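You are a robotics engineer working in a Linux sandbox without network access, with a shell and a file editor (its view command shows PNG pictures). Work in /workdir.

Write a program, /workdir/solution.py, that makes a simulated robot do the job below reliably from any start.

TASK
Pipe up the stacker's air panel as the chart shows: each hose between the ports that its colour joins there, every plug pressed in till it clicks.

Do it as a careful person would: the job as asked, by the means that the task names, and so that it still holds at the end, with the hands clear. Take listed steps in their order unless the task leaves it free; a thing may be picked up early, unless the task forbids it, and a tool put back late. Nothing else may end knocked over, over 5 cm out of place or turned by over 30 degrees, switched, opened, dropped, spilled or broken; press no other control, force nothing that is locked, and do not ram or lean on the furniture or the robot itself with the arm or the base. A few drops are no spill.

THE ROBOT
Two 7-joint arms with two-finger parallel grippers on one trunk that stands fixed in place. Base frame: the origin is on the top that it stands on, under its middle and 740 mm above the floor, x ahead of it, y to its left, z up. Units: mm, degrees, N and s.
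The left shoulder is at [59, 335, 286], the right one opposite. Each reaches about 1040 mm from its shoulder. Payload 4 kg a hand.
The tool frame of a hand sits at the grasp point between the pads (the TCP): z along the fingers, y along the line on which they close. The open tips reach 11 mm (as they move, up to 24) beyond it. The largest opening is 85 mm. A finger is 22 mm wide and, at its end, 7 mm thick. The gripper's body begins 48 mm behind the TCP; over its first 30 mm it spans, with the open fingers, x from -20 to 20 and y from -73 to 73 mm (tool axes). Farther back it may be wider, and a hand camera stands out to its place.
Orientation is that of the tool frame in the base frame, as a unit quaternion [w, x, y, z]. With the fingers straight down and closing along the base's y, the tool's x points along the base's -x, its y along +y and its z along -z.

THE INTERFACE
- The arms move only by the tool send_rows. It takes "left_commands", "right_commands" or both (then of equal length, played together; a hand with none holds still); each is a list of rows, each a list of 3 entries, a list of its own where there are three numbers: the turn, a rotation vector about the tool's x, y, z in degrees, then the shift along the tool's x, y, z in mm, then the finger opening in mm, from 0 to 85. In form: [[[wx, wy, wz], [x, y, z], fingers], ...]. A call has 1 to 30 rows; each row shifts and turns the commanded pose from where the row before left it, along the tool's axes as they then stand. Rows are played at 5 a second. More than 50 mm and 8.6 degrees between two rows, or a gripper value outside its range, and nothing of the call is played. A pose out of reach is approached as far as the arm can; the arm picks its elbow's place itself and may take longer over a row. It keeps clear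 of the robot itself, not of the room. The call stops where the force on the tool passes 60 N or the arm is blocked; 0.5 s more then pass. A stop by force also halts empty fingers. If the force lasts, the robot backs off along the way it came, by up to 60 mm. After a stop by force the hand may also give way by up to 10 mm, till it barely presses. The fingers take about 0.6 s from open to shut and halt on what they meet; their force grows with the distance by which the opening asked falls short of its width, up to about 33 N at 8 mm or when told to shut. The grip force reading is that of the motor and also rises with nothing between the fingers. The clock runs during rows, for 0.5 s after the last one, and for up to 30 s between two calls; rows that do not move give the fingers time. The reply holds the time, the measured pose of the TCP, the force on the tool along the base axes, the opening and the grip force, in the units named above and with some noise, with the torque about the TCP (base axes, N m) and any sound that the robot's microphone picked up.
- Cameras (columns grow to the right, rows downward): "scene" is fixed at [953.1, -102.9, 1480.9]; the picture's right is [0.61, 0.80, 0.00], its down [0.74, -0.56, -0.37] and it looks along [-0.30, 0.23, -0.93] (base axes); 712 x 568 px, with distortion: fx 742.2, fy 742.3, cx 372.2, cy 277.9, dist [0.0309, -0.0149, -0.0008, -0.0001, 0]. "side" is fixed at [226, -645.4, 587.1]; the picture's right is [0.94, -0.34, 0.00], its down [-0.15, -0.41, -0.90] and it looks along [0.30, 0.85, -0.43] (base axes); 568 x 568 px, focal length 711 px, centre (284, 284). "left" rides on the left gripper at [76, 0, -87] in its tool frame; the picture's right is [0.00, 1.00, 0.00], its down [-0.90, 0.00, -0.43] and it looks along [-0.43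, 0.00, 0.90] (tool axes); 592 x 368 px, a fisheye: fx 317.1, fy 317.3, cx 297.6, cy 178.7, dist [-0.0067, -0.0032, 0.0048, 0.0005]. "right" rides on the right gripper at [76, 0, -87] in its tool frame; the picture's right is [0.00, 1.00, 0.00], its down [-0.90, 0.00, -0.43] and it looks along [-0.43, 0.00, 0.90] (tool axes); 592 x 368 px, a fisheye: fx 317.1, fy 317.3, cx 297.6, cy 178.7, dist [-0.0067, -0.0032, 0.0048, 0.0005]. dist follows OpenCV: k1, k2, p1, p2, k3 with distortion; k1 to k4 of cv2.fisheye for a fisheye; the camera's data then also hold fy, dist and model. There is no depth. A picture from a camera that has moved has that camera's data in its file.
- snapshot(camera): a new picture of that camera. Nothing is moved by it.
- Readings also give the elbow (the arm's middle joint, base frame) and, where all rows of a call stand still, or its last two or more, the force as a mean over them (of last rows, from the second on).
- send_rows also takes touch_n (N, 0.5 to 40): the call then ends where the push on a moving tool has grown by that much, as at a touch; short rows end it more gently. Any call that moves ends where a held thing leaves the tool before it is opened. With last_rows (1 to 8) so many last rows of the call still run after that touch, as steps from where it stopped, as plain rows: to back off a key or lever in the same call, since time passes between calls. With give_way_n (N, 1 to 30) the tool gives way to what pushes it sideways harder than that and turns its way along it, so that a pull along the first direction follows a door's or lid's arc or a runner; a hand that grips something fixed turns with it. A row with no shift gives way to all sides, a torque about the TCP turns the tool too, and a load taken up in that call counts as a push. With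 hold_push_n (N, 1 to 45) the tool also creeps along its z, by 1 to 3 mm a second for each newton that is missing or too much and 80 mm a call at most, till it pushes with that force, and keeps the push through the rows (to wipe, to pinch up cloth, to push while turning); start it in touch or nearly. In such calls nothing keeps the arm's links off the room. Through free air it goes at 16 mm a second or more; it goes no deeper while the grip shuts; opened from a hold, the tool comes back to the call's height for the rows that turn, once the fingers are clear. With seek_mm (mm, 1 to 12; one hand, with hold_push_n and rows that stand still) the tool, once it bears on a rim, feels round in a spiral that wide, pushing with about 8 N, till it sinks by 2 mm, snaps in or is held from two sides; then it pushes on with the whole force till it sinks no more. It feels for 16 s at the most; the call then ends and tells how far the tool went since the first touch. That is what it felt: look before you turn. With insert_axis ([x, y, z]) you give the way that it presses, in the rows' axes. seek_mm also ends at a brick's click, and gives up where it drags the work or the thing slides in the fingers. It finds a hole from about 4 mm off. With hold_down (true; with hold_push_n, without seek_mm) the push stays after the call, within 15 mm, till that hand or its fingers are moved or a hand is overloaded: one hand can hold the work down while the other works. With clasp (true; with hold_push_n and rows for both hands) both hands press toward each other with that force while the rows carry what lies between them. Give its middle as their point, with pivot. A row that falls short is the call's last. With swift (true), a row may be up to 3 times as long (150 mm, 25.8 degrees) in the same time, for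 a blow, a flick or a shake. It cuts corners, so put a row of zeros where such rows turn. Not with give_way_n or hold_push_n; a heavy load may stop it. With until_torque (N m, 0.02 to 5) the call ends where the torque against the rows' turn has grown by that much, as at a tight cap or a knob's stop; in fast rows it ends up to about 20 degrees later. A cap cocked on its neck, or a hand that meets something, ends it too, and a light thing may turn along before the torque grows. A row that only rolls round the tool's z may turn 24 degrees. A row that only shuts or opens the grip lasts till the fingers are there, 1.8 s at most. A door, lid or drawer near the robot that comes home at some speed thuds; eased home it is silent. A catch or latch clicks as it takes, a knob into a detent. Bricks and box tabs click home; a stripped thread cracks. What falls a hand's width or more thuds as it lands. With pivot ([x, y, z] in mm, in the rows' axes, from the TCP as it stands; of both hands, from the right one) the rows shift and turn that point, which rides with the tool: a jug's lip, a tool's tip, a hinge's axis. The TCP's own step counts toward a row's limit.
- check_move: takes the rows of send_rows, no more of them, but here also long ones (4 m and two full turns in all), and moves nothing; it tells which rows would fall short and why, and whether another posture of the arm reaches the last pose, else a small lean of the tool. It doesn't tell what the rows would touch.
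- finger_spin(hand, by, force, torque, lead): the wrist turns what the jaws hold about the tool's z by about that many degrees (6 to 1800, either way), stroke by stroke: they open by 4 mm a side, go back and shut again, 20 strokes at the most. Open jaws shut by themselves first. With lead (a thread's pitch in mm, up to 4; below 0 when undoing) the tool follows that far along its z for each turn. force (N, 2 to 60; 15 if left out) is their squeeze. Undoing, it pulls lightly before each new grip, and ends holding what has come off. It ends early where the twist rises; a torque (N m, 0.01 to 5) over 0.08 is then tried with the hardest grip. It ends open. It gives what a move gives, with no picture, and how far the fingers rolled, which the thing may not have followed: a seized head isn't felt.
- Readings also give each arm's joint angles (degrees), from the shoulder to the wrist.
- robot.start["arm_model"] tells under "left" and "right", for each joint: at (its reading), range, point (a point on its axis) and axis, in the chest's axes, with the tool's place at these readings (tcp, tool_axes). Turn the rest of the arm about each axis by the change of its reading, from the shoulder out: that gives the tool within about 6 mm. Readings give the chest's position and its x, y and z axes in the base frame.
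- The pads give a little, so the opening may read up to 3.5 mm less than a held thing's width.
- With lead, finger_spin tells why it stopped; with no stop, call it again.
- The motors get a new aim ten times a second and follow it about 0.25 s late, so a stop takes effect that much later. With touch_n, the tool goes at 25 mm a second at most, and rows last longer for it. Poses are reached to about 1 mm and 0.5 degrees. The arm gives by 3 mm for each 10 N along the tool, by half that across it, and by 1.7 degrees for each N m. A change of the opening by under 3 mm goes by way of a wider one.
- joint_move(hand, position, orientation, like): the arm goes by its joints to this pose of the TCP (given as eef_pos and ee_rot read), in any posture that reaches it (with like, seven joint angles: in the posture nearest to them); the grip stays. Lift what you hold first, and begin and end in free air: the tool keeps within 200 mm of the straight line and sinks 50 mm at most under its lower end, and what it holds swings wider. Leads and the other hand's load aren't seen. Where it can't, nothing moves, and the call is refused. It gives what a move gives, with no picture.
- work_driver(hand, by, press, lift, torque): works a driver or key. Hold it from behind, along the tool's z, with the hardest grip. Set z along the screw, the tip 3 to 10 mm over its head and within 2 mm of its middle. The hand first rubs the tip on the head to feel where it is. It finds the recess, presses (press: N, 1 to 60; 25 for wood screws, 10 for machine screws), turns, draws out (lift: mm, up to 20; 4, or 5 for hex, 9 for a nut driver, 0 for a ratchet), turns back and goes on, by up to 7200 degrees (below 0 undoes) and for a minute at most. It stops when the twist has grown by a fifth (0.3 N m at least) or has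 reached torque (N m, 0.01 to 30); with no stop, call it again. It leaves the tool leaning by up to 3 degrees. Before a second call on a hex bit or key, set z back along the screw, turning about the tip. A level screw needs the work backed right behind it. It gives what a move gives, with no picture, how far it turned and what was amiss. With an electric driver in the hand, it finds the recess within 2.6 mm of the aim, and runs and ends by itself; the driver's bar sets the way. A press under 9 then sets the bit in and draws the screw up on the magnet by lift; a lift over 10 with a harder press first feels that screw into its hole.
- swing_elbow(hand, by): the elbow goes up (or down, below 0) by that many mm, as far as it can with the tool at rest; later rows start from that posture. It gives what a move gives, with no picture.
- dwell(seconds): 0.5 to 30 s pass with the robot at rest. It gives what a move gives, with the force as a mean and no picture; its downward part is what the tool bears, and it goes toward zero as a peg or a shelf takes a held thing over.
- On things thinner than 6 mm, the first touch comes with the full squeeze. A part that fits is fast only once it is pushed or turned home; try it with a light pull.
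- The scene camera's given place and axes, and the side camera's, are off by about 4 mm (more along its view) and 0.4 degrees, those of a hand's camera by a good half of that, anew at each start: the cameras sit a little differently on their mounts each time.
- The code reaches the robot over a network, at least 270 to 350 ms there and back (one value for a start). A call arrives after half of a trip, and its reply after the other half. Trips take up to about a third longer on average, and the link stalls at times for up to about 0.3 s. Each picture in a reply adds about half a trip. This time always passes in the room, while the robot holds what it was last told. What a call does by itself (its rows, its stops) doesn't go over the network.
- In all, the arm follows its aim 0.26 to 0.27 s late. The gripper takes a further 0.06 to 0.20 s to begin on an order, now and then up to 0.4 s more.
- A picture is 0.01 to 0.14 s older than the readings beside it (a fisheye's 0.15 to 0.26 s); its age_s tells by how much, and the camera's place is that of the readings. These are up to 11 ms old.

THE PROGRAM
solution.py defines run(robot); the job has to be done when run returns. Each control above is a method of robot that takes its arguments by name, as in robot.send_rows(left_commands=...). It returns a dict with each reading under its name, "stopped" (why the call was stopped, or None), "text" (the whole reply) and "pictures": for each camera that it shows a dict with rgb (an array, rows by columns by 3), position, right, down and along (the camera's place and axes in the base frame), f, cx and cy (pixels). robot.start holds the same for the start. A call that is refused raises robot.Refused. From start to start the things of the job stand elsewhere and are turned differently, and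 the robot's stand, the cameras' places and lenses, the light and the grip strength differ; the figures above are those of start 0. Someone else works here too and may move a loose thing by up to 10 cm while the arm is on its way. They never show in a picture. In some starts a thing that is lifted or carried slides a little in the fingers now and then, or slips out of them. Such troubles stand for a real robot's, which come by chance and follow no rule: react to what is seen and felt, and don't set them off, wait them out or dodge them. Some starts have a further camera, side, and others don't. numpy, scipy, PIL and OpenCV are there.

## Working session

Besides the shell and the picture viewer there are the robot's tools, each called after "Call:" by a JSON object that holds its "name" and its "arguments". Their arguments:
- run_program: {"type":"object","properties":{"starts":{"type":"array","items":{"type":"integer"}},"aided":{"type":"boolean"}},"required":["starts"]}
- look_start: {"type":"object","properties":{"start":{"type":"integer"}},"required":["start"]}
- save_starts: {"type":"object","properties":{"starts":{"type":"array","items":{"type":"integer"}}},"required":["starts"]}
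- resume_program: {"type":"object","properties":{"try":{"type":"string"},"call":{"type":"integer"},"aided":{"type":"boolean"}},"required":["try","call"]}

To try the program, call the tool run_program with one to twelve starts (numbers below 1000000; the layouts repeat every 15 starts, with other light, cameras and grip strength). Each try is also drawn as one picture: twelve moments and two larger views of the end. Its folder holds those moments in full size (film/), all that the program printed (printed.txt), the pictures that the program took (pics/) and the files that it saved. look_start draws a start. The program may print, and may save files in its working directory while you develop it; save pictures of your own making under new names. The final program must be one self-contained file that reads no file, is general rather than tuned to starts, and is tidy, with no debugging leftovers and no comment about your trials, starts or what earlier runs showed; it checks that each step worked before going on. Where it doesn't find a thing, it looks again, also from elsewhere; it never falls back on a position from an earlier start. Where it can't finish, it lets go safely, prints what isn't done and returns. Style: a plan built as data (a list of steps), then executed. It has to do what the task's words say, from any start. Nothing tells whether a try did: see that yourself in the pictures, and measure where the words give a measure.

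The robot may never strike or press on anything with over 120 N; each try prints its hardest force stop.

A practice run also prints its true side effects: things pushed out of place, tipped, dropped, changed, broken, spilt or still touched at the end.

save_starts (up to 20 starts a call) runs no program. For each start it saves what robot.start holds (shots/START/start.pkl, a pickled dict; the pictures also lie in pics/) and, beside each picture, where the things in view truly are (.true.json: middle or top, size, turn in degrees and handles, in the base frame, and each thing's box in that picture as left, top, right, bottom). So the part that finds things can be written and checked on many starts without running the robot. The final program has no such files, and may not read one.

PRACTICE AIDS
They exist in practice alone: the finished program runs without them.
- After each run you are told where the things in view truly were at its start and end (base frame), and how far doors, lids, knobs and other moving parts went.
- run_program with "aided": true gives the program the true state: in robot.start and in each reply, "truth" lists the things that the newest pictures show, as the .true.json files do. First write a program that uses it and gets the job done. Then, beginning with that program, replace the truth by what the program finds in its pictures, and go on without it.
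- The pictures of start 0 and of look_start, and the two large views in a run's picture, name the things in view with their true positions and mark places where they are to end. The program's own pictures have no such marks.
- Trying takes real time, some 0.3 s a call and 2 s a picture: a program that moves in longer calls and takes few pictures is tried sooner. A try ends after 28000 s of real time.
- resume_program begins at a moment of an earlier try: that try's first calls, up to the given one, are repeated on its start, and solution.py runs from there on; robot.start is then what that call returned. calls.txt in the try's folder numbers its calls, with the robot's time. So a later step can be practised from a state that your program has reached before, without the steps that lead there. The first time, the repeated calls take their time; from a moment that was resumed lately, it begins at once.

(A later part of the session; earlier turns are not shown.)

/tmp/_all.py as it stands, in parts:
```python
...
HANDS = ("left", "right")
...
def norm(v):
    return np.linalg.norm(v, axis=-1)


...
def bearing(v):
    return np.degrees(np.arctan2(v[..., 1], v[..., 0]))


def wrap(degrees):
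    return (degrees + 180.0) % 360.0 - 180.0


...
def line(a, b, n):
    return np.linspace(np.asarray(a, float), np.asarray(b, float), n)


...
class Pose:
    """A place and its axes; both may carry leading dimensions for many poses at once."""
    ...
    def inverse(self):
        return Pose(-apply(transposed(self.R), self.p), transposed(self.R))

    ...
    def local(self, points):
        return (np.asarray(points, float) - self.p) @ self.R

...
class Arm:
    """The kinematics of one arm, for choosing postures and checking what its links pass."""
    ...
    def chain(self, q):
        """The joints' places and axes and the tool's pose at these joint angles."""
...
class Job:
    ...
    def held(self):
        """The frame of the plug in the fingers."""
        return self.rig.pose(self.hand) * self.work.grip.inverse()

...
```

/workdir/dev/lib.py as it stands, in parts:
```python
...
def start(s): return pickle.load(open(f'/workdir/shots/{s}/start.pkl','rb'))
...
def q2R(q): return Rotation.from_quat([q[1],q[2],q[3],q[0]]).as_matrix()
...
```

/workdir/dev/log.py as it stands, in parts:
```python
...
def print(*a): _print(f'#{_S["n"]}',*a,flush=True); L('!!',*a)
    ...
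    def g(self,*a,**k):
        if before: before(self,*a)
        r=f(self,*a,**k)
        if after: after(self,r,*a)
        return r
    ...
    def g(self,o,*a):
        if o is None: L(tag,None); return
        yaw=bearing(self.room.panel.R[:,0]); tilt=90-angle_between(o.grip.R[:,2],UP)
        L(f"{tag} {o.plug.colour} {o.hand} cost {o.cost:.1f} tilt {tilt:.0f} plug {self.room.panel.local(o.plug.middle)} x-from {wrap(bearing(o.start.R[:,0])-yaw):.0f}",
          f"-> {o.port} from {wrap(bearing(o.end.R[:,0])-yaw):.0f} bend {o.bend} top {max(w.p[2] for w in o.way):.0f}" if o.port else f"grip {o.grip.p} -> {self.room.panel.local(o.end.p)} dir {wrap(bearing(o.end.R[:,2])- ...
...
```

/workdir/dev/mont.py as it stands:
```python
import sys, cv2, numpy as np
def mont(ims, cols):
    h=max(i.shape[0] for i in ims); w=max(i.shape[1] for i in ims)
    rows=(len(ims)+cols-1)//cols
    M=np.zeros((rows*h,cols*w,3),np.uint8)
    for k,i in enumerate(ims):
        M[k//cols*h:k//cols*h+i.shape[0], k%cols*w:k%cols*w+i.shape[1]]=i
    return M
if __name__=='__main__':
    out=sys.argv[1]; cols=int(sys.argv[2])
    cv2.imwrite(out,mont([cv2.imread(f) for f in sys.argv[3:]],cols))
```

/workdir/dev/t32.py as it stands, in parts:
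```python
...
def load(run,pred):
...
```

View /workdir/dev/m1.png

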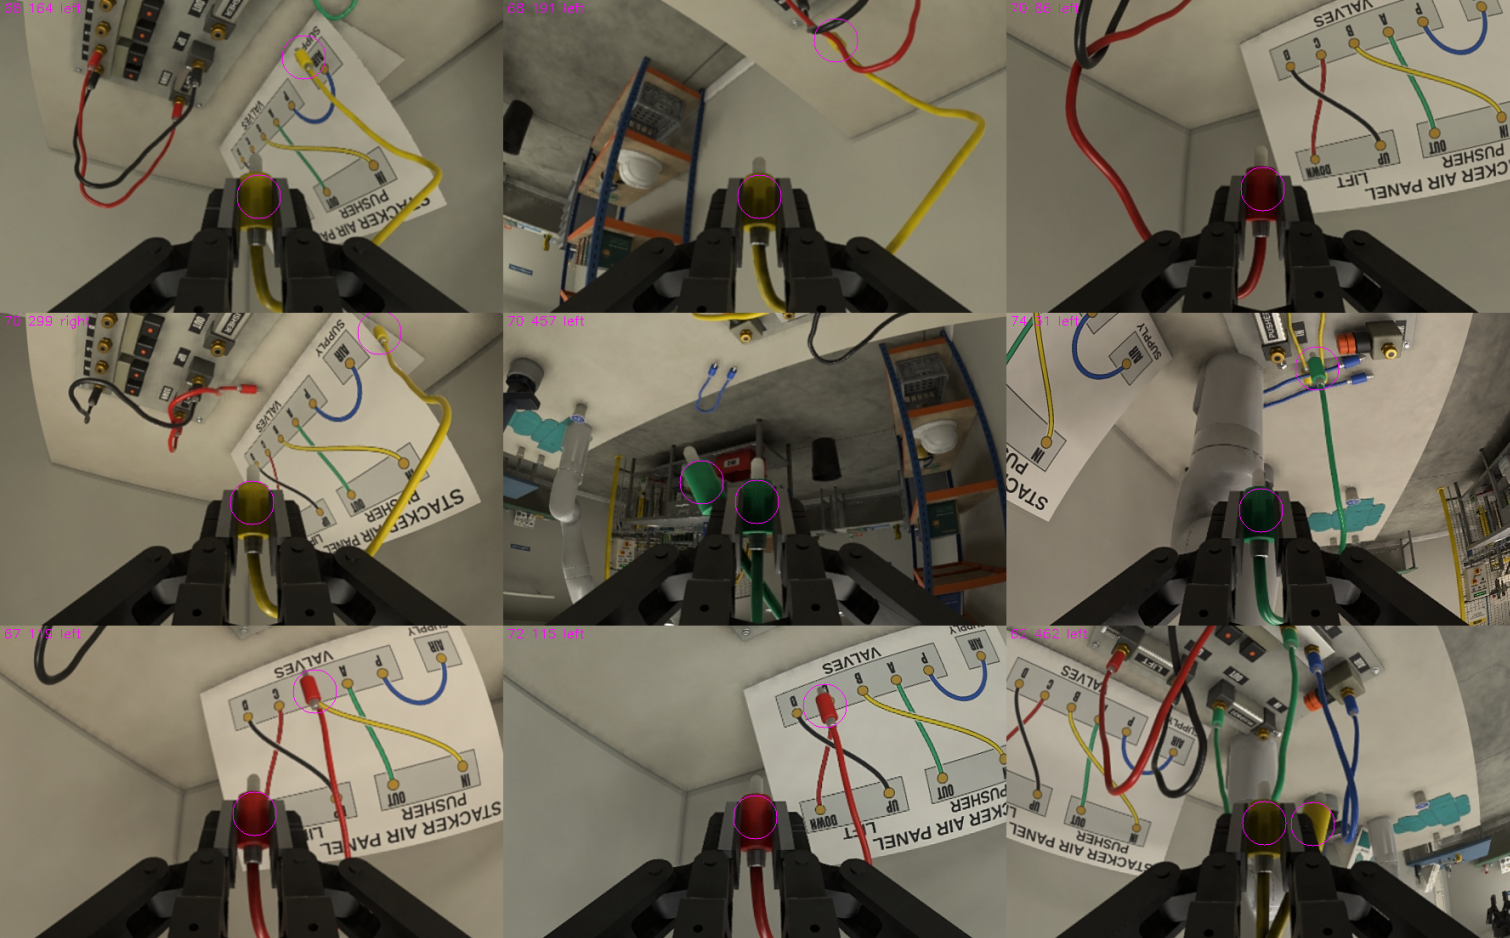

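```bash
cd /workdir/dev; export OMP_NUM_THREADS=1 OPENBLAS_NUM_THREADS=1; cat lib.py | head -40; cat > h3.py <<'EOF'
from lib import *
rows=pickle.load(open('h1.pkl','rb'))
st=pickle.load(open('/workdir/shots/0/start.pkl','rb'))
chest = Pose(np.array(st["chest position"]), np.array(st["chest axes"]).T)
arms={h:Arm(st['arm_model'][h],chest) for h in HANDS}
out=[]
for r in rows:
    a=r['after']; b=r['before']; c=a['cam']; col=a['state']['col']; n=a['now']
    tool=Pose(np.array(n[c+'_eef_pos']),q2R(n[c+'_ee_rot'])); grip=Pose(*a['state']['grip']); held=tool*grip.inverse()
    T=[t for t in a['truth'] if t['name']==col+' hose plug' and norm(t['centre']-held.p)>20]
    H=[t for t in a['truth'] if t['name']==col+' air hose'][0]
    rel=T[0]['centre']-held.p; s=f"bend {wrap(bearing(rel)-bearing(held.R[:,0])):5.0f} r{norm(rel[:2]):4.0f} z{rel[2]:5.0f} top{H['top_z']-held.p[2]:4.0f}"
    Hb=[t for t in b['truth'] if t['name']==col+' air hose'][0]
    ks=[k for k in sorted(r['qs']) if r['qs'][k][0]==c[0]]
    Q=np.array([r['qs'][k][2] for k in ks[2:]])
    f0=arms[c].chain(Q[0])[2]*grip.inverse(); side=np.sign(f0.local(np.array(Hb['centre'],float))[1])
    path=np.concatenate([line(p,q,max(2,int(np.abs(p-q).max()/3))) for p,q in zip(Q,Q[1:])])
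    F=arms[c].chain(path)[2]*grip.inverse(); g=-F.R[:,2,:]*[1,side,1]
    i=g[:,1].argmin(); j=g[:,2].argmin(); k=g[:,0].argmax()
    out.append((g[i,1],f"{r['run'][-2:]} {a['n']:4d} {col[:3]} side {side:2.0f} {s} | min side g {(g[i]*100).round().astype(int)} minz {(g[j]*100).round().astype(int)} maxx {(g[k]*100).round().astype(int)} {'COLL' if H['top_z']-held.p[2]<90 else ''}"))
    r['g']=g; r['side']=side; r['F']=F
for _,s in sorted(out): print(s)
pickle.dump([dict(run=r['run'],n=r['after']['n'],g=r['g'],side=r['side']) for r in rows],open('h3.pkl','wb'))
EOF
python h3.py
```

```text
import glob, pickle, json, time, sys, os
_src=''.join(open(f).read() for f in sorted(glob.glob('/workdir/dev/src/*.py')))
open('/tmp/_all.py','w').write(_src)
exec(compile(_src,'/tmp/_all.py','exec'))
np.set_printoptions(precision=2, suppress=True, linewidth=170)
from mont import mont
def start(s): return pickle.load(open(f'/workdir/shots/{s}/start.pkl','rb'))
def truth(s,cam='scene'): return json.load(open(f'/workdir/shots/{s}/pics/000_{cam}.true.json'))['things']
def save(name,im): cv2.imwrite('/workdir/dev/'+name+'.png',np.clip(im,0,255).astype(np.uint8)[...,::-1])
def q2R(q): return Rotation.from_quat([q[1],q[2],q[3],q[0]]).as_matrix()
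def readlog(run):
    out=[]
    with open(f'/workdir/runs/{run}/log.pkl','rb') as f:
        while True:
            try: d=pickle.load(f)
            except EOFError: break
            d['pic']['rgb']=cv2.imdecode(d['pic']['rgb'],-1); out.append(d)
    return out
def views(run,err=None):
    mounts={h:Mount([2.5]*3+[.3]*3) for h in HANDS}; mounts['scene']=Mount([6]*3+[.5]*3); mounts['side']=Mount([6]*3+[.5]*3)
    V=[]
    for d in readlog(run):
        c=d['cam']; n=d['now']
        hand=(Pose(np.array(n[c+'_eef_pos']),q2R(n[c+'_ee_rot'])),n[c+'_grip_width']) if c in HANDS else ()
        v=View(d['pic'],mounts[c],*hand); v.raw=d['pic']['rgb']; v.n=d['n']; v.cam=c; v.who=d['who']; v.truth=d['truth']; v.now=n
        mounts[c].learn(d['err']); V.append(v)
    return V,mounts
70  513 gre side -1 bend   -83 r  85 z   -8 top 167 | min side g [-10 -95  28] minz [-92 -38  -3] maxx [ 39 -47  79] 
70  299 yel side -1 bend  -104 r 167 z -238 top  52 | min side g [-38 -87  32] minz [-90 -42 -12] maxx [  1   0 100] COLL
61   45 bla side  1 bend  -101 r  81 z -114 top 105 | min side g [-35 -86  36] minz [-94 -33  -5] maxx [  2 -20  98] 
70  574 blu side -1 bend    98 r  83 z -114 top 107 | min side g [-38 -84  38] minz [-95 -30  -5] maxx [  4 -26  96] 
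72  752 red side  1 bend   -83 r  80 z -121 top 100 | min side g [-33 -80  50] minz [-100    0   -2] maxx [ 11 -33  94] 
64  335 gre side  1 bend  -104 r  79 z -108 top 109 | min side g [-45 -80  41] minz [-98 -21  -1] maxx [  2 -14  99] 
61   94 red side -1 bend    99 r  80 z -110 top 109 | min side g [-52 -77  36] minz [-94 -30 -15] maxx [  0   0 100] 
61  160 gre side  1 bend  -101 r  79 z -106 top 111 | min side g [-44 -76  48] minz [-100   -1   -1] maxx [  3 -22  98] 
72  261 yel side -1 bend   105 r  82 z -117 top 102 | min side g [-51 -73  45] minz [-99 -14  -1] maxx [  0   0 100] 
68  164 yel side -1 bend  -148 r 115 z -213 top  52 | min side g [-45 -73  52] minz [-100    0   -1] maxx [  0  -3 100] COLL
60  238 gre side  1 bend  -100 r  79 z -106 top 112 | min side g [-48 -72  50] minz [-100    2   -1] maxx [  0 -11  99] 
60  192 yel side -1 bend   107 r  81 z -114 top 105 | min side g [-49 -70  51] minz [-100    1    1] maxx [  0   0 100] 
65  193 yel side -1 bend   100 r  82 z -116 top 104 | min side g [-57 -69  43] minz [-100    1    0] maxx [  0   1 100] 
62  343 bla side -1 bend   104 r  82 z -118 top 103 | min side g [-52 -67  52] minz [-100    1    2] maxx [  0   1 100] 
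63  214 bla side -1 bend    97 r  83 z -118 top 103 | min side g [-49 -67  56] minz [-100    1    0] maxx [  0  -5 100] 
65  250 gre side -1 bend   103 r  77 z -105 top 112 | min side g [-55 -66  52] minz [-100   -1    2] maxx [ -1   0 100] 
72  115 red side  1 bend  -129 r  86 z -132 top  86 | min side g [-53 -64  55] minz [-100   -1    2] maxx [  0   1 100] COLL
70  457 gre side  1 bend   100 r  30 z  -14 top 176 | min side g [  2 -61  80] minz [-100    1    0] maxx [ 15 -54  83] 
62  495 yel side -1 bend  -100 r  33 z   -7 top 183 | min side g [-59 -59  55] minz [-98   1 -22] maxx [  0   1 100] 
64  282 yel side -1 bend   107 r  82 z -118 top 102 | min side g [-56 -57  60] minz [-100    1    0] maxx [  1  -1 100] 
71  202 red side -1 bend   100 r  79 z -112 top 107 | min side g [-51 -56  65] minz [-100   -1   -1] maxx [ -1   0 100] 
60  115 red side  1 bend  -161 r 121 z  -85 top 131 | min side g [-61 -55  57] minz [-100    0   -2] maxx [  1   1 100] 
74  119 yel side  1 bend   -61 r  94 z -155 top  80 | min side g [  7 -49  87] minz [-99   0  10] maxx [39  0 92] COLL
74  284 red side  1 bend  -102 r  79 z -110 top 112 | min side g [-55 -49  68] minz [-100    2    1] maxx [ -1   1 100] 
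68  280 gre side  1 bend  -101 r  78 z -103 top 114 | min side g [-53 -48  70] minz [-100   -1    1] maxx [  0  -1 100] 
64  156 red side  1 bend  -118 r  79 z -117 top  99 | min side g [-63 -48  61] minz [-100    2   -1] maxx [  0   0 100] 
71   42 bla side  1 bend  -110 r  84 z -121 top  98 | min side g [-59 -48  65] minz [-100   -1   -2] maxx [  2   1 100] 
60   41 bla side  1 bend  -109 r  82 z -118 top 100 | min side g [-62 -45  64] minz [-100    0    1] maxx [  1   1 100] 
67  119 red side  1 bend  -133 r  84 z -154 top  73 | min side g [-62 -43  66] minz [-100   -1    0] maxx [  0   1 100] COLL
63  273 red side  1 bend  -104 r  80 z -110 top 111 | min side g [-52 -42  75] minz [-100   -2   -1] maxx [ -1   1 100] 
64   93 bla side  1 bend   -90 r  81 z -113 top 108 | min side g [-64 -39  66] minz [-100    0   -1] maxx [  1  -2 100] 
62  391 red side  1 bend  -100 r  80 z -112 top 109 | min side g [-56 -31  77] minz [-100   -1   -1] maxx [  1   0 100] 
67   39 bla side  1 bend  -109 r  82 z -115 top 104 | min side g [-58 -31  75] minz [-100    1   -1] maxx [  0   0 100] 
71  602 gre side  1 bend   -67 r  26 z -108 top  54 | min side g [-92 -25 -30] minz [-91 -25 -33] maxx [  1  -1 100] COLL
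72   39 bla side  1 bend   -99 r  82 z -117 top 102 | min side g [-62 -25  74] minz [-100    1   -1] maxx [  1   0 100] 
65   47 bla side  1 bend  -100 r  81 z -117 top 102 | min side g [-53 -25  81] minz [-100    1   -1] maxx [ -1   1 100] 
71  643 gre side  1 bend  -103 r  46 z -151 top  54 | min side g [-50 -24  84] minz [-97  11  22] maxx [51 27 82] COLL
68   40 bla side  1 bend  -106 r  81 z -113 top 106 | min side g [-62 -20  76] minz [-100    1    0] maxx [  0   1 100] 
70   86 red side  1 bend   121 r  67 z -244 top  52 | min side g [-51 -19  84] minz [-81   1  58] maxx [  0  -1 100] COLL
62  523 yel side -1 bend  -108 r  29 z   -8 top 189 | min side g [-66 -16  74] minz [-100   -1   -1] maxx [  0   1 100] 
68  191 yel side  1 bend  -125 r 114 z -218 top  52 | min side g [-86 -15  48] minz [-100   -1    3] maxx [  1  -1 100] COLL
62  295 bla side -1 bend   112 r  83 z -121 top  99 | min side g [-66 -14  74] minz [-100    1    1] maxx [  0   1 100] 
62  261 bla side -1 bend    98 r  82 z -117 top 104 | min side g [-62 -11  78] minz [-100    0   -1] maxx [ -1   0 100] 
74   31 gre side  1 bend  -132 r  84 z -180 top  56 | min side g [-96 -10  24] minz [-100    0   -1] maxx [  0  -1 100] COLL
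60  139 red side  1 bend  -106 r  81 z -118 top 103 | min side g [-50  -3  87] minz [-100    1    1] maxx [  0   0 100] 
67  296 gre side  1 bend   -96 r  79 z -108 top 109 | min side g [-100   -2   -2] minz [-90  42  -8] maxx [ 1 10 99] 
61  208 yel side -1 bend    95 r  81 z -116 top 104 | min side g [-100   -2    0] minz [-99  14  -2] maxx [ 5 29 96] 
65  115 red side  1 bend  -107 r  86 z -128 top  96 | min side g [-97  -2  24] minz [-99  -1  17] maxx [  0   0 100] 
61  253 blu side -1 bend   101 r  83 z -116 top 105 | min side g [-100   -1    1] minz [-95  29  -9] maxx [  1   7 100] 
65  339 blu side  1 bend   -71 r  75 z -110 top 109 | min side g [-100   -1   -1] minz [-100   -1   -2] maxx [ -1   1 100] 
71  329 gre side -1 bend    92 r  79 z -109 top 109 | min side g [-100   -1    1] minz [-95  30  -2] maxx [ -1  -1 100] 
68  333 blu side -1 bend   105 r  82 z -113 top 108 | min side g [  0  -1 100] minz [-100    0   -1] maxx [  0  -1 100] 
74  232 bla side -1 bend    98 r  84 z -119 top 102 | min side g [-100   -1    0] minz [-100   -1    0] maxx [  2   2 100] 
63   99 yel side  1 bend  -101 r  82 z -116 top 103 | min side g [-100   -1    0] minz [-100   -1    0] maxx [  0   5 100] 
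64   60 bla side -1 bend    90 r  80 z -115 top 105 | min side g [-100   -1    1] minz [-83  54 -14] maxx [ 5 35 94] 
62   30 gre side  1 bend  -105 r  79 z -105 top 112 | min side g [-100   -1    1] minz [-100   -1    0] maxx [  0   0 100] 
71  262 yel side -1 bend    93 r  82 z -117 top 103 | min side g [-100   -1    0] minz [-100    1   -2] maxx [ 3 22 98] 
63   32 gre side  1 bend   -99 r  79 z -105 top 113 | min side g [  0  -1 100] minz [-100    0   -1] maxx [  0  -1 100] 
70   43 bla side  1 bend   -70 r  83 z -120 top 100 | min side g [  0  -1 100] minz [-100    1    2] maxx [  0  -1 100] 
64  388 blu side -1 bend   101 r  83 z -115 top 106 | min side g [-100   -1    0] minz [-100   -1    0] maxx [ -1   1 100] 
62  462 yel side -1 bend  -110 r  28 z   -4 top 191 | min side g [-100   -1    0] minz [-100   -1    0] maxx [ 1 12 99] 
62  206 blu side -1 bend   112 r  85 z -118 top 103 | min side g [  0   0 100] minz [-88  46 -12] maxx [  0   0 100] 
72  397 blu side -1 bend   101 r  82 z -114 top 107 | min side g [-100    0    0] minz [-100    0    0] maxx [  1   0 100] 
67  354 blu side -1 bend    94 r  83 z -113 top 108 | min side g [  1   0 100] minz [-100    1   -2] maxx [  1   3 100] 
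68   85 red side -1 bend    85 r  81 z -113 top 106 | min side g [  0   0 100] minz [-90  42 -13] maxx [  0   5 100] 
63  148 blu side -1 bend   108 r  65 z  -75 top 146 | min side g [-100    0   -1] minz [-100    1   -2] maxx [  0   0 100] 
72  670 gre side  1 bend   -51 r  82 z -103 top 116 | min side g [  0   0 100] minz [-100    0    0] maxx [  0   0 100] 
60  306 blu side -1 bend    96 r  81 z -112 top 109 | min side g [-100    0   -2] minz [-72  65 -24] maxx [ 9 45 89] 
67  223 yel side -1 bend    94 r  82 z -118 top 103 | min side g [-100    0    0] minz [-96  26  -3] maxx [ 5 25 97] 
71  461 blu side -1 bend    98 r  82 z -114 top 107 | min side g [  0   0 100] minz [-99  14  -1] maxx [ 4 25 97] 
71  114 bla side  1 bend   -92 r  83 z -118 top 101 | min side g [-100    0    0] minz [-100    4    0] maxx [ -1   0 100] 
70  332 yel side  1 bend   -99 r  90 z -112 top  97 | min side g [-100    0    0] minz [-100    1   -1] maxx [ -1   2 100] 
70  481 gre side  1 bend  -123 r  62 z -206 top  54 | min side g [-100    0    0] minz [-100    1    0] maxx [ -1   2 100] COLL
```

```bash
cd /workdir/dev; export OMP_NUM_THREADS=1 OPENBLAS_NUM_THREADS=1; python lg.py 015_start67 68 112 | grep -v "^miss" | cut -c1-210; cat src/40_view.py | sed -n 1,152p | grep -n "def \|class "; grep -n "def fit_sway" -A32 src/50_plugs.py
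```

```text
#68 look left press_in<seat_first) true [([685, 347, 59], 80, 0), ([714, 410, 24], 81, 7)]
refresh [717.4 411.1 25.] ax[4 -11 -99] m0.81 v1 err[3.5 0.9 -0.5] tilt 7/7
#69 l dq 3 p[629.8 423.8 110.6] w31.9
#70 look left look_at<look_anew) true [([685, 347, 59], 80, 0), ([714, 410, 24], 81, 7)]
refresh [715.3 410. 26.] ax[6 -10 -99] m1.03 v2 err[1.4 -0.1 0.5] tilt 7/7
== fit red 2
refresh [830.5 423.8 7.7] ax[-66 -75 1] m0.84 v2f err[2.5 0.7 -0.2] tilt 89/90 | [866.1 393.3 7.9] ax[-65 -76 0] m0.79 v2f err[1.1 1.2 -0.1] tilt 90/90
#71 l dq 2 p[632.4 569.5 250.5] w31.9
#72 l dq 4 p[913.3 429.5 461.] w31.9
#73 l dq 3 p[802. 371.9 61.4] w31.9
#74 look left look_at<look_anew) true [([864, 391, 8], 140, 90), ([827, 422, 8], 140, 90)]
refresh [865.8 393.5 8.] ax[-65 -76 0] m1.15 v3f err[0.8 1.3 -0.] tilt 90/90 | [829.3 424.1 8.2] ax[-64 -77 0] m1.13 v3f err[1.3 0.9 0.2] tilt 90/90
first_plug None
staging red left cost 18.6 tilt -45 plug [249.6 -94.5 8.] x-from -175 grip [17.4 0. 6.8] -> [-174.6 -95. 8.] dir -180
#75 l dq 2 p[829.4 350.5 74.7] w31.9
#76 look left refresh<g) true [([864, 391, 8], 140, 90), ([827, 422, 8], 140, 90)]
refresh [829.3 424.5 8.3] ax[-64 -77 1] m1.15 v3f err[1.3 1.4 0.3] tilt 90/90 | [866.1 393.7 8.1] ax[-65 -76 0] m1.14 v3f err[1.1 1.6 0.1] tilt 90/90
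#77 l rows 6 touch=12 p[851. 376.3 41.6] F[0.2 0.3 0.2] w31.9
#78 l rows 6 touch=6 p[862.4 388.8 24.8] F[0.5 0.3 0.9] w31.9
#79 l rows 1 p[862.4 388.6 25.3] F[-0.1 -0.2 0.5] w16.2
#80 l rows 30 p[702.2 230.8 148.9] F[0.2 -0.8 -1.] w16.2
#81 l rows 29 p[561.3 90. 36.5] F[-0.1 -0.8 0.5] w16.2
#82 l rows 3 touch=5 p[562.3 89. 25.5] F[0.2 -0.8 -0.2] w16.2
#83 l rows 1 p[562.2 89. 25.5] F[0.2 -0.1 0.1] w48.8
#84 l rows 7 touch=7 p[527.3 53.7 75.] F[-0.5 0.6 0.9] w48.8
#85 look left refresh<g) true [([565, 111, 8], 114, 90), ([718, 373, 16], 4, 90)]
refresh [569.5 114.6 7.8] ax[-91 -40 0] m0.86 v1f err[3.1 3. -0.2] tilt 90/90
#86 l dq 1 p[569.3 115.9 87.1] w48.8
#87 look left look_at<look_anew) true [([565, 111, 8], 114, 90), ([718, 373, 16], 4, 90)]
refresh [567.9 112.4 8.6] ax[-91 -41 1] m1.11 v2f err[1.6 0.7 0.6] tilt 89/90
#88 l dq 2 p[631.5 141. 276.4] w48.8
#89 look left look_at<look_anew) true [([565, 111, 8], 114, 90), ([718, 373, 16], 4, 90)]
refresh [567.7 112.2 8.6] ax[-91 -42 1] m1.03 v3f err[1.4 0.6 0.6] tilt 89/90
first_plug None
staging red left cost 9.9 tilt -15 plug [-160. -83.2 8.6] x-from -20 grip [18.5 0. -6.5] -> [-435.9 22.5 8.] dir 165
#90 l rows 1 p[631.3 140.9 276.1] F[0.1 0.1 -0.2] w31.7
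#91 l dq 1 p[558.3 107.2 95.1] w31.7
#92 look left refresh<g) true [([565, 111, 8], 114, 90), ([718, 373, 16], 4, 90)]
refresh [567.9 112.2 8.6] ax[-91 -41 2] m1.18 v3f err[1.5 0.5 0.6] tilt 89/90
#93 l rows 7 touch=12 p[568.6 112.8 47.3] F[0. -0.7 0.4] w31.7
#94 l rows 6 touch=6 p[574.2 115.4 27.9] F[0.1 0.7 0.] w31.7
#95 l rows 1 p[573.7 115.1 27.5] F[-0. 0.2 0.2] w16
#96 l rows 30 p[367.2 26.2 152.8] F[1.1 0.4 -0.6] w16
#97 l rows 18 p[302.5 -2.5 42.1] F[0.4 -0.1 -0.4] w16
#98 l rows 4 touch=5 p[303.4 -5.2 27.6] F[0.1 0.6 2.1] w16
#99 l rows 1 p[303.4 -5.2 26.5] F[0.1 0.2 0.5] w48.7
#100 l rows 7 touch=7 p[287.5 -14.6 94.1] F[-0.3 0. 0.2] w48.7
#101 look left refresh<g) true [([303, 8, 8], 89, 88), ([565, 180, 16], -24, 90)]
refresh [307.4 9.8 7.9] ax[-100 -1 0] m0.81 v1f err[2.9 1.8 -0.1] tilt 90/88
#102 l dq 1 p[333.3 33.1 79.3] w48.4
#103 look left look_at<look_anew) true [([303, 8, 8], 89, 88), ([565, 180, 16], -24, 90)]
refresh [306.3 9.5 8.] ax[-100 0 -1] m0.97 v2f err[1.8 1.5 0.] tilt 90/88
#104 l dq 0 p[405. 30.5 275.1] w48.9
#105 look left look_at<look_anew) true [([303, 8, 8], 89, 88), ([565, 180, 16], -24, 90)]
refresh [306.2 9.2 8.1] ax[-100 0 -1] m0.95 v3f err[1.7 1.2 0.1] tilt 90/88 | [565.6 178.7 14.] ax[42 91 0] m0.57 v1f err[1.2 0.1 -2.] tilt 90/90
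first_plug red left cost 15.6 tilt 55 plug [-417.9 28.6 8.1] x-from 135 -> DOWN from -120 bend -102 top 133
#106 l rows 1 p[404.9 30.9 274.6] F[0.1 0.2 0.2] w31.5
#107 l dq 1 p[350.7 8.8 87.3] w31.5
#108 look left refresh<g) true [([303, 8, 8], 89, 88), ([565, 180, 16], -24, 90)]
refresh [306.3 9.2 8.] ax[-100 0 -1] m0.95 v3f err[1.8 1.2 0.] tilt 89/88
#109 l rows 6 touch=12 p[331.6 9.9 43.2] F[0. 0.2 -0.2] w31.5
#110 l rows 6 touch=6 p[323. 9.2 24.3] F[0. -0.7 0.5] w31.5
#111 l rows 1 p[323. 9.1 24.3] F[-0.1 -0.1 -0.1] w15.5
#112 l rows 9 p[323. 9.7 150.7] F[0. -0.8 0.3] w15.5
3:class Mount:
6:    def __init__(self, spread):
11:    def learn(self, error):
15:class View:
18:    def __init__(self, picture, mount, tool=None, opening=None):
31:    def _bench_colour(self, rgb):
40:    def _past_fingers(self):
54:    def pose(self):
57:    def _distort(self, n):
65:    def project(self, points, pose=None):
74:    def rays(self, pixels):
83:    def on_level(self, pixels, z):
88:    def shows(self, points):
91:    def sample(self, layer, points):
95:    def pixel_size(self, points):
99:    def layer(self, colour):
106:def values_at(layer, pixels, blend=cv2.INTER_LINEAR):
113:def likeness(rgb, colour):
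131:def contrast(colour, inside, outside):
138:def blobs(layer, smallest, largest):
145:def peaks(layer, radius, least, most=60):
152:def fit_sway(views, hose):
153-    """Bends the model of a hose between its two plugs to where the pictures show it."""
154-    layers = [cv2.GaussianBlur(view.layer(hose.colour), (0, 0), 1.5)
155-              - cv2.GaussianBlur(view.layer(hose.colour), (0, 0), 3.0 / view.pixel_size(hose.plugs[0].middle) + 4)
156-              for view in views]
157-
158-    def score(x):
159-        curves = hose_curves(*hose.plugs, x.reshape(-1, 2, 3))
160-        match = [view.sample(layer, curves).clip(0, 0.3).mean(-1) for view, layer in zip(views, layers)]
161-        return np.mean(match, 0) / 0.3 - 0.05 * (x ** 2).mean(-1) / 50 ** 2
162-
163-    hose.sway = anneal(score, np.zeros(6), [45, 45, 5] * 2, 10, 240)[0].reshape(2, 3)
164-
165-
```

```bash
cd /workdir/dev; export OMP_NUM_THREADS=1 OPENBLAS_NUM_THREADS=1; cat > rod.py <<'EOF'
import numpy as np
from scipy.spatial.transform import Rotation as Ro
from scipy.optimize import minimize, least_squares
N=20; Ls=380/N
# plug frame: z toward nipple; hose leaves toward -z; hairpin turns toward +y
s=(np.arange(N+1))*Ls
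ang=np.clip((np.append(0,np.append(s[:-1]+Ls/2,380))-152.3)/75.4,0,1)*np.pi
rest=np.diff(ang)   # N+1 joints
def shape(x):
    th=x.reshape(-1,3); R=np.eye(3); p=np.array([0,0,-22.]); P=[p]; Rs=[]
    D=(Ro.from_rotvec(rest[:,None]*[1,0,0])*Ro.from_rotvec(th)).as_matrix()
    for i in range(N+1):
        R=R@D[i]; Rs.append(R); p=p-R[:,2]*(Ls if i<N else 22); P.append(p)
    return np.array(P),np.array(Rs)
def solve(g,w,m,x0=None,tor=0.8,ground=None,it=400):
    """w: weight per length*L^3/EI ; m: plug weight / hose weight"""
    K=np.array([1,1,tor])/Ls*np.r_[2,np.ones(N-1),2][:,None]
    W=w/380**3*np.r_[0,np.ones(N-1)*Ls,Ls/2,380*m]
    def f(x):
        P,Rs=shape(x); th=x.reshape(-1,3)
        F=W[:,None]*g; E=.5*(K*th**2).sum()-(F*P).sum()
        if ground is not None:
            pen=np.maximum(0,P@g-ground+np.r_[np.ones(N+1)*3,8]); E+=.5*2e-5*(pen**2).sum(); F=F-2e-5*pen[:,None]*g
        Fs=np.cumsum(F[::-1],0)[::-1][1:]; Ms=np.cumsum(np.cross(P,F)[::-1],0)[::-1][1:]
        T=Ms-np.cross(P[:-1],Fs); Tl=np.einsum('nji,nj->ni',Rs,T)
        a=np.linalg.norm(th,axis=1)[:,None]+1e-9; u=th/a
        Tl=Tl+(1-np.cos(a))/a*np.cross(u,Tl)+(1-np.sin(a)/a)*np.cross(u,np.cross(u,Tl))
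        return E*100,(K*th-Tl).ravel()*100
    r=minimize(f,np.zeros(3*(N+1)) if x0 is None else x0,jac=True,method='L-BFGS-B',options=dict(maxiter=it,gtol=1e-6,ftol=1e-13))
    return r.x,shape(r.x)[0]
if __name__=='__main__':
    np.set_printoptions(precision=0,suppress=True,linewidth=200)
    g=np.array([0,0,1.])
    print(shape(np.zeros(63))[0][-1])
    def res(v):
        x,P=solve(g,v[0],v[1]); H=P[:-1]
        t=np.degrees(np.arctan2(*(P[-1]-P[-2])[1:]))
        return np.array([P[-1,1]-81,P[-1,2]-114,-H[:,2].min()+3-105,-H[:,2].mean()-38,H[:,1].mean()-86,abs(t)-10.5])
    for v in [(30,.3),(60,.5),(20,1.)]:
        r=least_squares(res,v,diff_step=1e-2,max_nfev=15); print(r.x.round(2).tolist(),res(r.x))
EOF
time python rod.py
```

```text
[ 0. 49. -0.]
[12.69, 1.32] [ 1. -3. -1. -2.  2.  2.]
[8.61, 2.28] [ 5. -3.  0. -2.  2.  0.]
[12.69, 1.32] [ 1. -3. -1. -2.  2.  2.]
real	0m2.087s
user	0m1.913s
sys	0m0.129s
```

```bash
cd /workdir/dev; export OMP_NUM_THREADS=1 OPENBLAS_NUM_THREADS=1; cat > r2.py <<'EOF'
from rod import *
np.set_printoptions(precision=0,suppress=True,linewidth=200)
w,m=12.69,1.32
def show(tag,g,P): print(tag,'other',P[-1],'drop',round(P[-1]@g),'lowest',round((P@g).max()),'tip',P[10],'axis',((P[-1]-P[-2])/22*100))
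x=None
for pitch in (90,75,60,45,30,15,0,-15,-30):
    t=np.radians(pitch); g=np.array([-np.cos(t),0,np.sin(t)]); x,P=solve(g,w,m,x); show(f'pitch {pitch}',g,P)
print('horizontal, rolled')
x=None
for roll in (90,60,30,0,-20,-40,-60,-80,-100,-120,-150,-180):
    t=np.radians(roll); g=np.array([-np.cos(t),np.sin(t),0]); x,P=solve(g,w,m,x); show(f'roll {roll}',g,P)
print('anti side excursions: tilt from upright, azimuth of gravity from -x toward -y; then straight back to upright')
for tilt in (30,45,60,75,90):
    out=[]
    for az in (30,50,70,80,90):
        x,_=solve(np.array([-1.,0,0]),w,m)
        for a in np.linspace(0,1,7):
            T,A=np.radians(90+a*(tilt-90)),np.radians(a*az); x,P=solve(np.array([-np.sin(T)*np.cos(A),-np.sin(T)*np.sin(A),np.cos(T)]),w,m,x)
        mid=P[-1].copy()
        for a in np.linspace(1,0,7):
            T=np.radians(tilt*a); x,P=solve(np.array([-np.sin(T)*np.cos(A),-np.sin(T)*np.sin(A),np.cos(T)]),w,m,x)
        out.append(f'{mid}->{P[-1]}')
    print(tilt,*out)
EOF
time python r2.py
```

```text
pitch 90 other [  0.  82. 111.] drop 111 lowest 111 tip [ -0. 147. -86.] axis [  0. -21.  98.]
pitch 75 other [-108.   55.  110.] drop 134 lowest 134 tip [-120.   87.  -94.] axis [ -8. -13.  99.]
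pitch 60 other [-166.   39.   96.] drop 166 lowest 166 tip [-139.   46. -108.] axis [-29.  -6.  96.]
pitch 45 other [-211.   32.   67.] drop 197 lowest 197 tip [-139.   24. -125.] axis [-51.  -2.  86.]
pitch 30 other [-247.   29.   25.] drop 227 lowest 227 tip [-131.    8. -142.] axis [-70.   2.  71.]
pitch 15 other [-271.   28.  -28.] drop 255 lowest 255 tip [-118.   -4. -160.] axis [-86.   6.  51.]
pitch 0 other [-281.   28.  -88.] drop 281 lowest 281 tip [-100.  -15. -175.] axis [-96.   9.  27.]
pitch -15 other [-274.   30. -152.] drop 304 lowest 304 tip [ -80.  -25. -186.] axis [-99.  13.   1.]
pitch -30 other [-251.   32. -216.] drop 325 lowest 325 tip [ -58.  -36. -194.] axis [-95.  18. -26.]
horizontal, rolled
roll 90 other [ -0. 283. -82.] drop 283 lowest 283 tip [  -0.   99. -177.] axis [-0. 96. 29.]
roll 60 other [-133.  249.  -82.] drop 282 lowest 282 tip [ -53.   84. -177.] axis [-46.  84.  29.]
roll 30 other [-235.  157.  -84.] drop 282 lowest 282 tip [ -90.   42. -176.] axis [-80.  53.  28.]
roll 0 other [-281.   28.  -88.] drop 281 lowest 281 tip [-100.  -15. -175.] axis [-96.   9.  27.]
roll -20 other [-275.  -63.  -91.] drop 280 lowest 280 tip [ -88.  -54. -173.] axis [-94. -21.  26.]
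roll -40 other [-241. -149.  -96.] drop 280 lowest 280 tip [ -62.  -87. -169.] axis [-83. -50.  24.]
roll -60 other [-180. -220. -103.] drop 281 lowest 281 tip [ -22. -111. -163.] axis [-65. -73.  21.]
roll -80 other [-100. -271. -113.] drop 284 lowest 284 tip [  26. -120. -152.] axis [-42. -89.  16.]
roll -100 other [   1. -299. -134.] drop 295 lowest 295 tip [  80. -116. -121.] axis [-15. -99.   2.]
roll -120 other [ 180. -220. -103.] drop 281 lowest 281 tip [  22. -111. -163.] axis [ 65. -73.  21.]
roll -150 other [ 261. -107.  -94.] drop 280 lowest 280 tip [  77.  -72. -171.] axis [ 90. -36.  25.]
roll -180 other [281.  28. -88.] drop 281 lowest 281 tip [ 100.  -15. -175.] axis [96.  9. 27.]
anti side excursions: tilt from upright, azimuth of gravity from -x toward -y; then straight back to upright
30 [-162.  -35.   92.]->[  0.  82. 111.] [-142.  -79.   89.]->[ -0.  82. 111.] [-110. -112.   84.]->[ -0.  82. 111.] [ -91. -125.   81.]->[  0.  82. 111.] [ -71. -133.   77.]->[ -0.  82. 111.]
45 [-200.  -67.   64.]->[  0.  82. 111.] [-168. -125.   61.]->[  0.  82. 111.] [-120. -168.   57.]->[ -0.  82. 111.] [ -91. -183.   55.]->[  0.  82. 111.] [ -60. -193.   52.]->[ -0.  82. 111.]
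60 [-231.  -89.   22.]->[  0.  82. 111.] [-190. -158.   19.]->[ -0.  82. 111.] [-130. -209.   15.]->[  0.  82. 111.] [ -94. -227.   13.]->[  0.  82. 111.] [ -56. -239.   11.]->[ -0.  82. 111.]
75 [-252. -103.  -32.]->[ -0.  82. 111.] [-206. -179.  -35.]->[ -0.  82. 111.] [-138. -237.  -40.]->[ -0.  82. 111.] [ -98. -258.  -44.]->[ -0.  82. 111.] [ -55. -272.  -47.]->[ -0.  82. 111.]
90 [-261. -107.  -94.]->[ -0.  82. 111.] [-213. -187.  -99.]->[  0.  82. 111.] [-142. -248. -108.]->[ -0.  82. 111.] [-100. -271. -113.]->[  0.  82. 111.] [ -52. -287. -121.]->[  0.  82. 111.]
real	0m10.208s
user	0m10.010s
sys	0m0.124s
```

```bash
cd /workdir/dev; export OMP_NUM_THREADS=1 OPENBLAS_NUM_THREADS=1; python - <<'EOF'
s=open('h3.py').read()
s=s.replace("    i=g[:,1].argmin()","    T=np.degrees(np.arccos(g[:,2].clip(-1,1))); drop=np.interp(T,[0,15,30,45,60,75,90,120],[111,134,166,197,227,255,281,325]); D=np.minimum(drop,F.p[:,2]-8); m=D.argmax()\n    i=g[:,1].argmin()")
s=s.replace("out.append((g[i,1],f\"","out.append((-D[m],f\"D{D[m]:.0f} T{T[m]:.0f} h{F.p[m,2]:.0f} g{(g[m]*100).round().astype(int)} ").replace("| min side g {(g[i]*100).round().astype(int)} minz {(g[j]*100).round().astype(int)} maxx {(g[k]*100).round().astype(int)}","| anti {g[i,1]:.2f}")
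open('h4.py','w').write(s)
EOF
python h4.py | cut -c1-120
```

```text
D300 T103 h311 g[-58  78 -23] 60  306 blu side -1 bend    96 r  81 z -112 top 109 | anti 0.00 
D300 T103 h388 g[-98   1 -22] 62  495 yel side -1 bend  -100 r  33 z   -7 top 183 | anti -0.59 
D294 T99 h539 g[-94 -30 -15] 61   94 red side -1 bend    99 r  80 z -110 top 109 | anti -0.77 
D293 T98 h332 g[-83  54 -14] 64   60 bla side -1 bend    90 r  80 z -115 top 105 | anti -0.01 
D292 T97 h356 g[-90  42 -13] 68   85 red side -1 bend    85 r  81 z -113 top 106 | anti -0.00 
D291 T97 h305 g[-90 -42 -12] 70  299 yel side -1 bend  -104 r 167 z -238 top  52 | anti -0.87 COLL
D291 T97 h393 g[-88  46 -12] 62  206 blu side -1 bend   112 r  85 z -118 top 103 | anti -0.00 
D283 T92 h291 g[-69  72  -3] 67  296 gre side  1 bend   -96 r  79 z -108 top 109 | anti -0.02 
D283 T91 h307 g[-93  36  -2] 71  329 gre side -1 bend    92 r  79 z -109 top 109 | anti -0.01 
D281 T90 h301 g[-100   -2    0] 62  523 yel side -1 bend  -108 r  29 z   -8 top 189 | anti -0.16 
D281 T90 h319 g[-100   -1    0] 74  232 bla side -1 bend    98 r  84 z -119 top 102 | anti -0.01 
D279 T90 h287 g[-93  36   1] 71  602 gre side  1 bend   -67 r  26 z -108 top  54 | anti -0.25 COLL
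D276 T87 h287 g[-100    4    5] 63   32 gre side  1 bend   -99 r  79 z -105 top 113 | anti -0.01 
D273 T86 h284 g[-92  38   8] 71  114 bla side  1 bend   -92 r  83 z -118 top 101 | anti 0.00 
D272 T85 h280 g[-49 -87   9] 70  513 gre side -1 bend   -83 r  85 z   -8 top 167 | anti -0.95 
D266 T82 h275 g[-89  43  15] 72  397 blu side -1 bend   101 r  82 z -114 top 107 | anti -0.00 
D266 T81 h277 g[-99   8  15] 62   30 gre side  1 bend  -105 r  79 z -105 top 112 | anti -0.01 
D260 T78 h274 g[-76  62  21] 70   43 bla side  1 bend   -70 r  83 z -120 top 100 | anti -0.01 
D259 T78 h345 g[-97  11  22] 71  643 gre side  1 bend  -103 r  46 z -151 top  54 | anti -0.24 COLL
D258 T77 h269 g[-64 -73  23] 64  335 gre side  1 bend  -104 r  79 z -108 top 109 | anti -0.80 
D257 T76 h270 g[-96 -10  24] 74   31 gre side  1 bend  -132 r  84 z -180 top  56 | anti -0.10 COLL
D256 T76 h275 g[-97  -3  25] 62  261 bla side -1 bend    98 r  82 z -117 top 104 | anti -0.11 
D253 T74 h264 g[-89 -37  28] 60  115 red side  1 bend  -161 r 121 z  -85 top 131 | anti -0.55 
D252 T74 h263 g[-73  62  28] 70  481 gre side  1 bend  -123 r  62 z -206 top  54 | anti 0.00 COLL
D251 T73 h261 g[-64 -71  29] 72  752 red side  1 bend   -83 r  80 z -121 top 100 | anti -0.80 
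D250 T74 h258 g[-78  55  28] 63   99 yel side  1 bend  -101 r  82 z -116 top 103 | anti -0.01 
D249 T72 h257 g[-52  79  31] 67  223 yel side -1 bend    94 r  82 z -118 top 103 | anti 0.00 
D247 T71 h267 g[-94   3  33] 60  139 red side  1 bend  -106 r  81 z -118 top 103 | anti -0.03 
D246 T70 h254 g[-42 -84  34] 70  574 blu side -1 bend    98 r  83 z -114 top 107 | anti -0.84 
D241 T68 h345 g[-90  19  38] 62  391 red side  1 bend  -100 r  80 z -112 top 109 | anti -0.31 
D241 T67 h255 g[-85 -36  38] 68  280 gre side  1 bend  -101 r  78 z -103 top 114 | anti -0.48 
D240 T89 h248 g[-100    1    1] 67  119 red side  1 bend  -133 r  84 z -154 top  73 | anti -0.43 COLL
D238 T68 h246 g[-52  77  38] 71  461 blu side -1 bend    98 r  82 z -114 top 107 | anti 0.00 
D237 T91 h245 g[-100    2   -1] 64  156 red side  1 bend  -118 r  79 z -117 top  99 | anti -0.48 
D235 T64 h246 g[-51  74  44] 61  253 blu side -1 bend   101 r  83 z -116 top 105 | anti -0.01 
D233 T64 h241 g[-72  53  45] 65  115 red side  1 bend  -107 r  86 z -128 top  96 | anti -0.02 
D231 T77 h239 g[-87  45  22] 70  332 yel side  1 bend   -99 r  90 z -112 top  97 | anti 0.00 
D231 T62 h239 g[-47  75  46] 71  262 yel side -1 bend    93 r  82 z -117 top 103 | anti -0.01 
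D230 T62 h240 g[-59 -65  47] 65  250 gre side -1 bend   103 r  77 z -105 top 112 | anti -0.66 
D230 T63 h238 g[-51 -73  45] 72  261 yel side -1 bend   105 r  82 z -117 top 102 | anti -0.73 
D229 T69 h237 g[-92 -15  35] 68  191 yel side  1 bend  -125 r 114 z -218 top  52 | anti -0.15 COLL
D229 T63 h237 g[-38  81  45] 61  208 yel side -1 bend    95 r  81 z -116 top 104 | anti -0.02 
D228 T61 h258 g[-69 -54  49] 71  202 red side -1 bend   100 r  79 z -112 top 107 | anti -0.56 
D228 T60 h243 g[-80  34  49] 72  670 gre side  1 bend   -51 r  82 z -103 top 116 | anti -0.00 
D226 T60 h234 g[-51  69  51] 62  462 yel side -1 bend  -110 r  28 z   -4 top 191 | anti -0.01 
D226 T59 h234 g[-65  57  51] 63  148 blu side -1 bend   108 r  65 z  -75 top 146 | anti -0.00 
D219 T56 h231 g[-18 -81  56] 61   45 bla side  1 bend  -101 r  81 z -114 top 105 | anti -0.86 
D218 T56 h228 g[-68 -47  56] 71   42 bla side  1 bend  -110 r  84 z -121 top  98 | anti -0.48 
D217 T55 h236 g[-69 -44  57] 60   41 bla side  1 bend  -109 r  82 z -118 top 100 | anti -0.45 
D216 T56 h224 g[-70 -45  56] 74  284 red side  1 bend  -102 r  79 z -110 top 112 | anti -0.49 
D216 T56 h224 g[-36 -75  55] 61  160 gre side  1 bend  -101 r  79 z -106 top 111 | anti -0.76 
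D213 T55 h221 g[-59  57  57] 68  333 blu side -1 bend   105 r  82 z -113 top 108 | anti -0.01 
D210 T52 h218 g[-34  72  61] 74  119 yel side  1 bend   -61 r  94 z -155 top  80 | anti -0.49 COLL
D210 T51 h219 g[-47  63  62] 67  354 blu side -1 bend    94 r  83 z -113 top 108 | anti -0.00 
D209 T51 h218 g[-50  60  63] 64  388 blu side -1 bend   101 r  83 z -115 top 106 | anti -0.01 
D208 T51 h216 g[-45 -64  62] 72  115 red side  1 bend  -129 r  86 z -132 top  86 | anti -0.64 COLL
D206 T50 h214 g[-33 -69  64] 60  238 gre side  1 bend  -100 r  79 z -106 top 112 | anti -0.72 
D202 T47 h214 g[-72 -14  68] 62  295 bla side -1 bend   112 r  83 z -121 top  99 | anti -0.14 
D201 T47 h217 g[-67 -30  68] 67   39 bla side  1 bend  -109 r  82 z -115 top 104 | anti -0.31 
D201 T47 h209 g[-69 -23  69] 65   47 bla side  1 bend  -100 r  81 z -117 top 102 | anti -0.25 
D197 T45 h212 g[-33 -63  70] 65  193 yel side -1 bend   100 r  82 z -116 top 104 | anti -0.69 
D194 T48 h202 g[-70 -24  67] 72   39 bla side  1 bend   -99 r  82 z -117 top 102 | anti -0.25 
D189 T41 h199 g[-24 -62  75] 60  192 yel side -1 bend   107 r  81 z -114 top 105 | anti -0.70 
D188 T41 h197 g[-54 -37  76] 64   93 bla side  1 bend   -90 r  81 z -113 top 108 | anti -0.39 
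D188 T41 h196 g[-27 -60  75] 63  214 bla side -1 bend    97 r  83 z -118 top 103 | anti -0.67 
D187 T41 h195 g[-33 -56  76] 70  457 gre side  1 bend   100 r  30 z  -14 top 176 | anti -0.61 
D187 T40 h195 g[-63 -17  76] 70   86 red side  1 bend   121 r  67 z -244 top  52 | anti -0.19 COLL
D186 T41 h194 g[-62 -20  76] 68   40 bla side  1 bend  -106 r  81 z -113 top 106 | anti -0.20 
D186 T42 h194 g[-41 -53  74] 64  282 yel side -1 bend   107 r  82 z -118 top 102 | anti -0.57 
D184 T40 h192 g[-48 -42  77] 63  273 red side  1 bend  -104 r  80 z -110 top 111 | anti -0.42 
D183 T39 h191 g[-26 -58  77] 62  343 bla side -1 bend   104 r  82 z -118 top 103 | anti -0.67 
D181 T37 h189 g[-31  52  80] 65  339 blu side  1 bend   -71 r  75 z -110 top 109 | anti -0.01 
D169 T31 h179 g[-11 -51  85] 68  164 yel side -1 bend  -148 r 115 z -213 top  52 | anti -0.73 COLL
```

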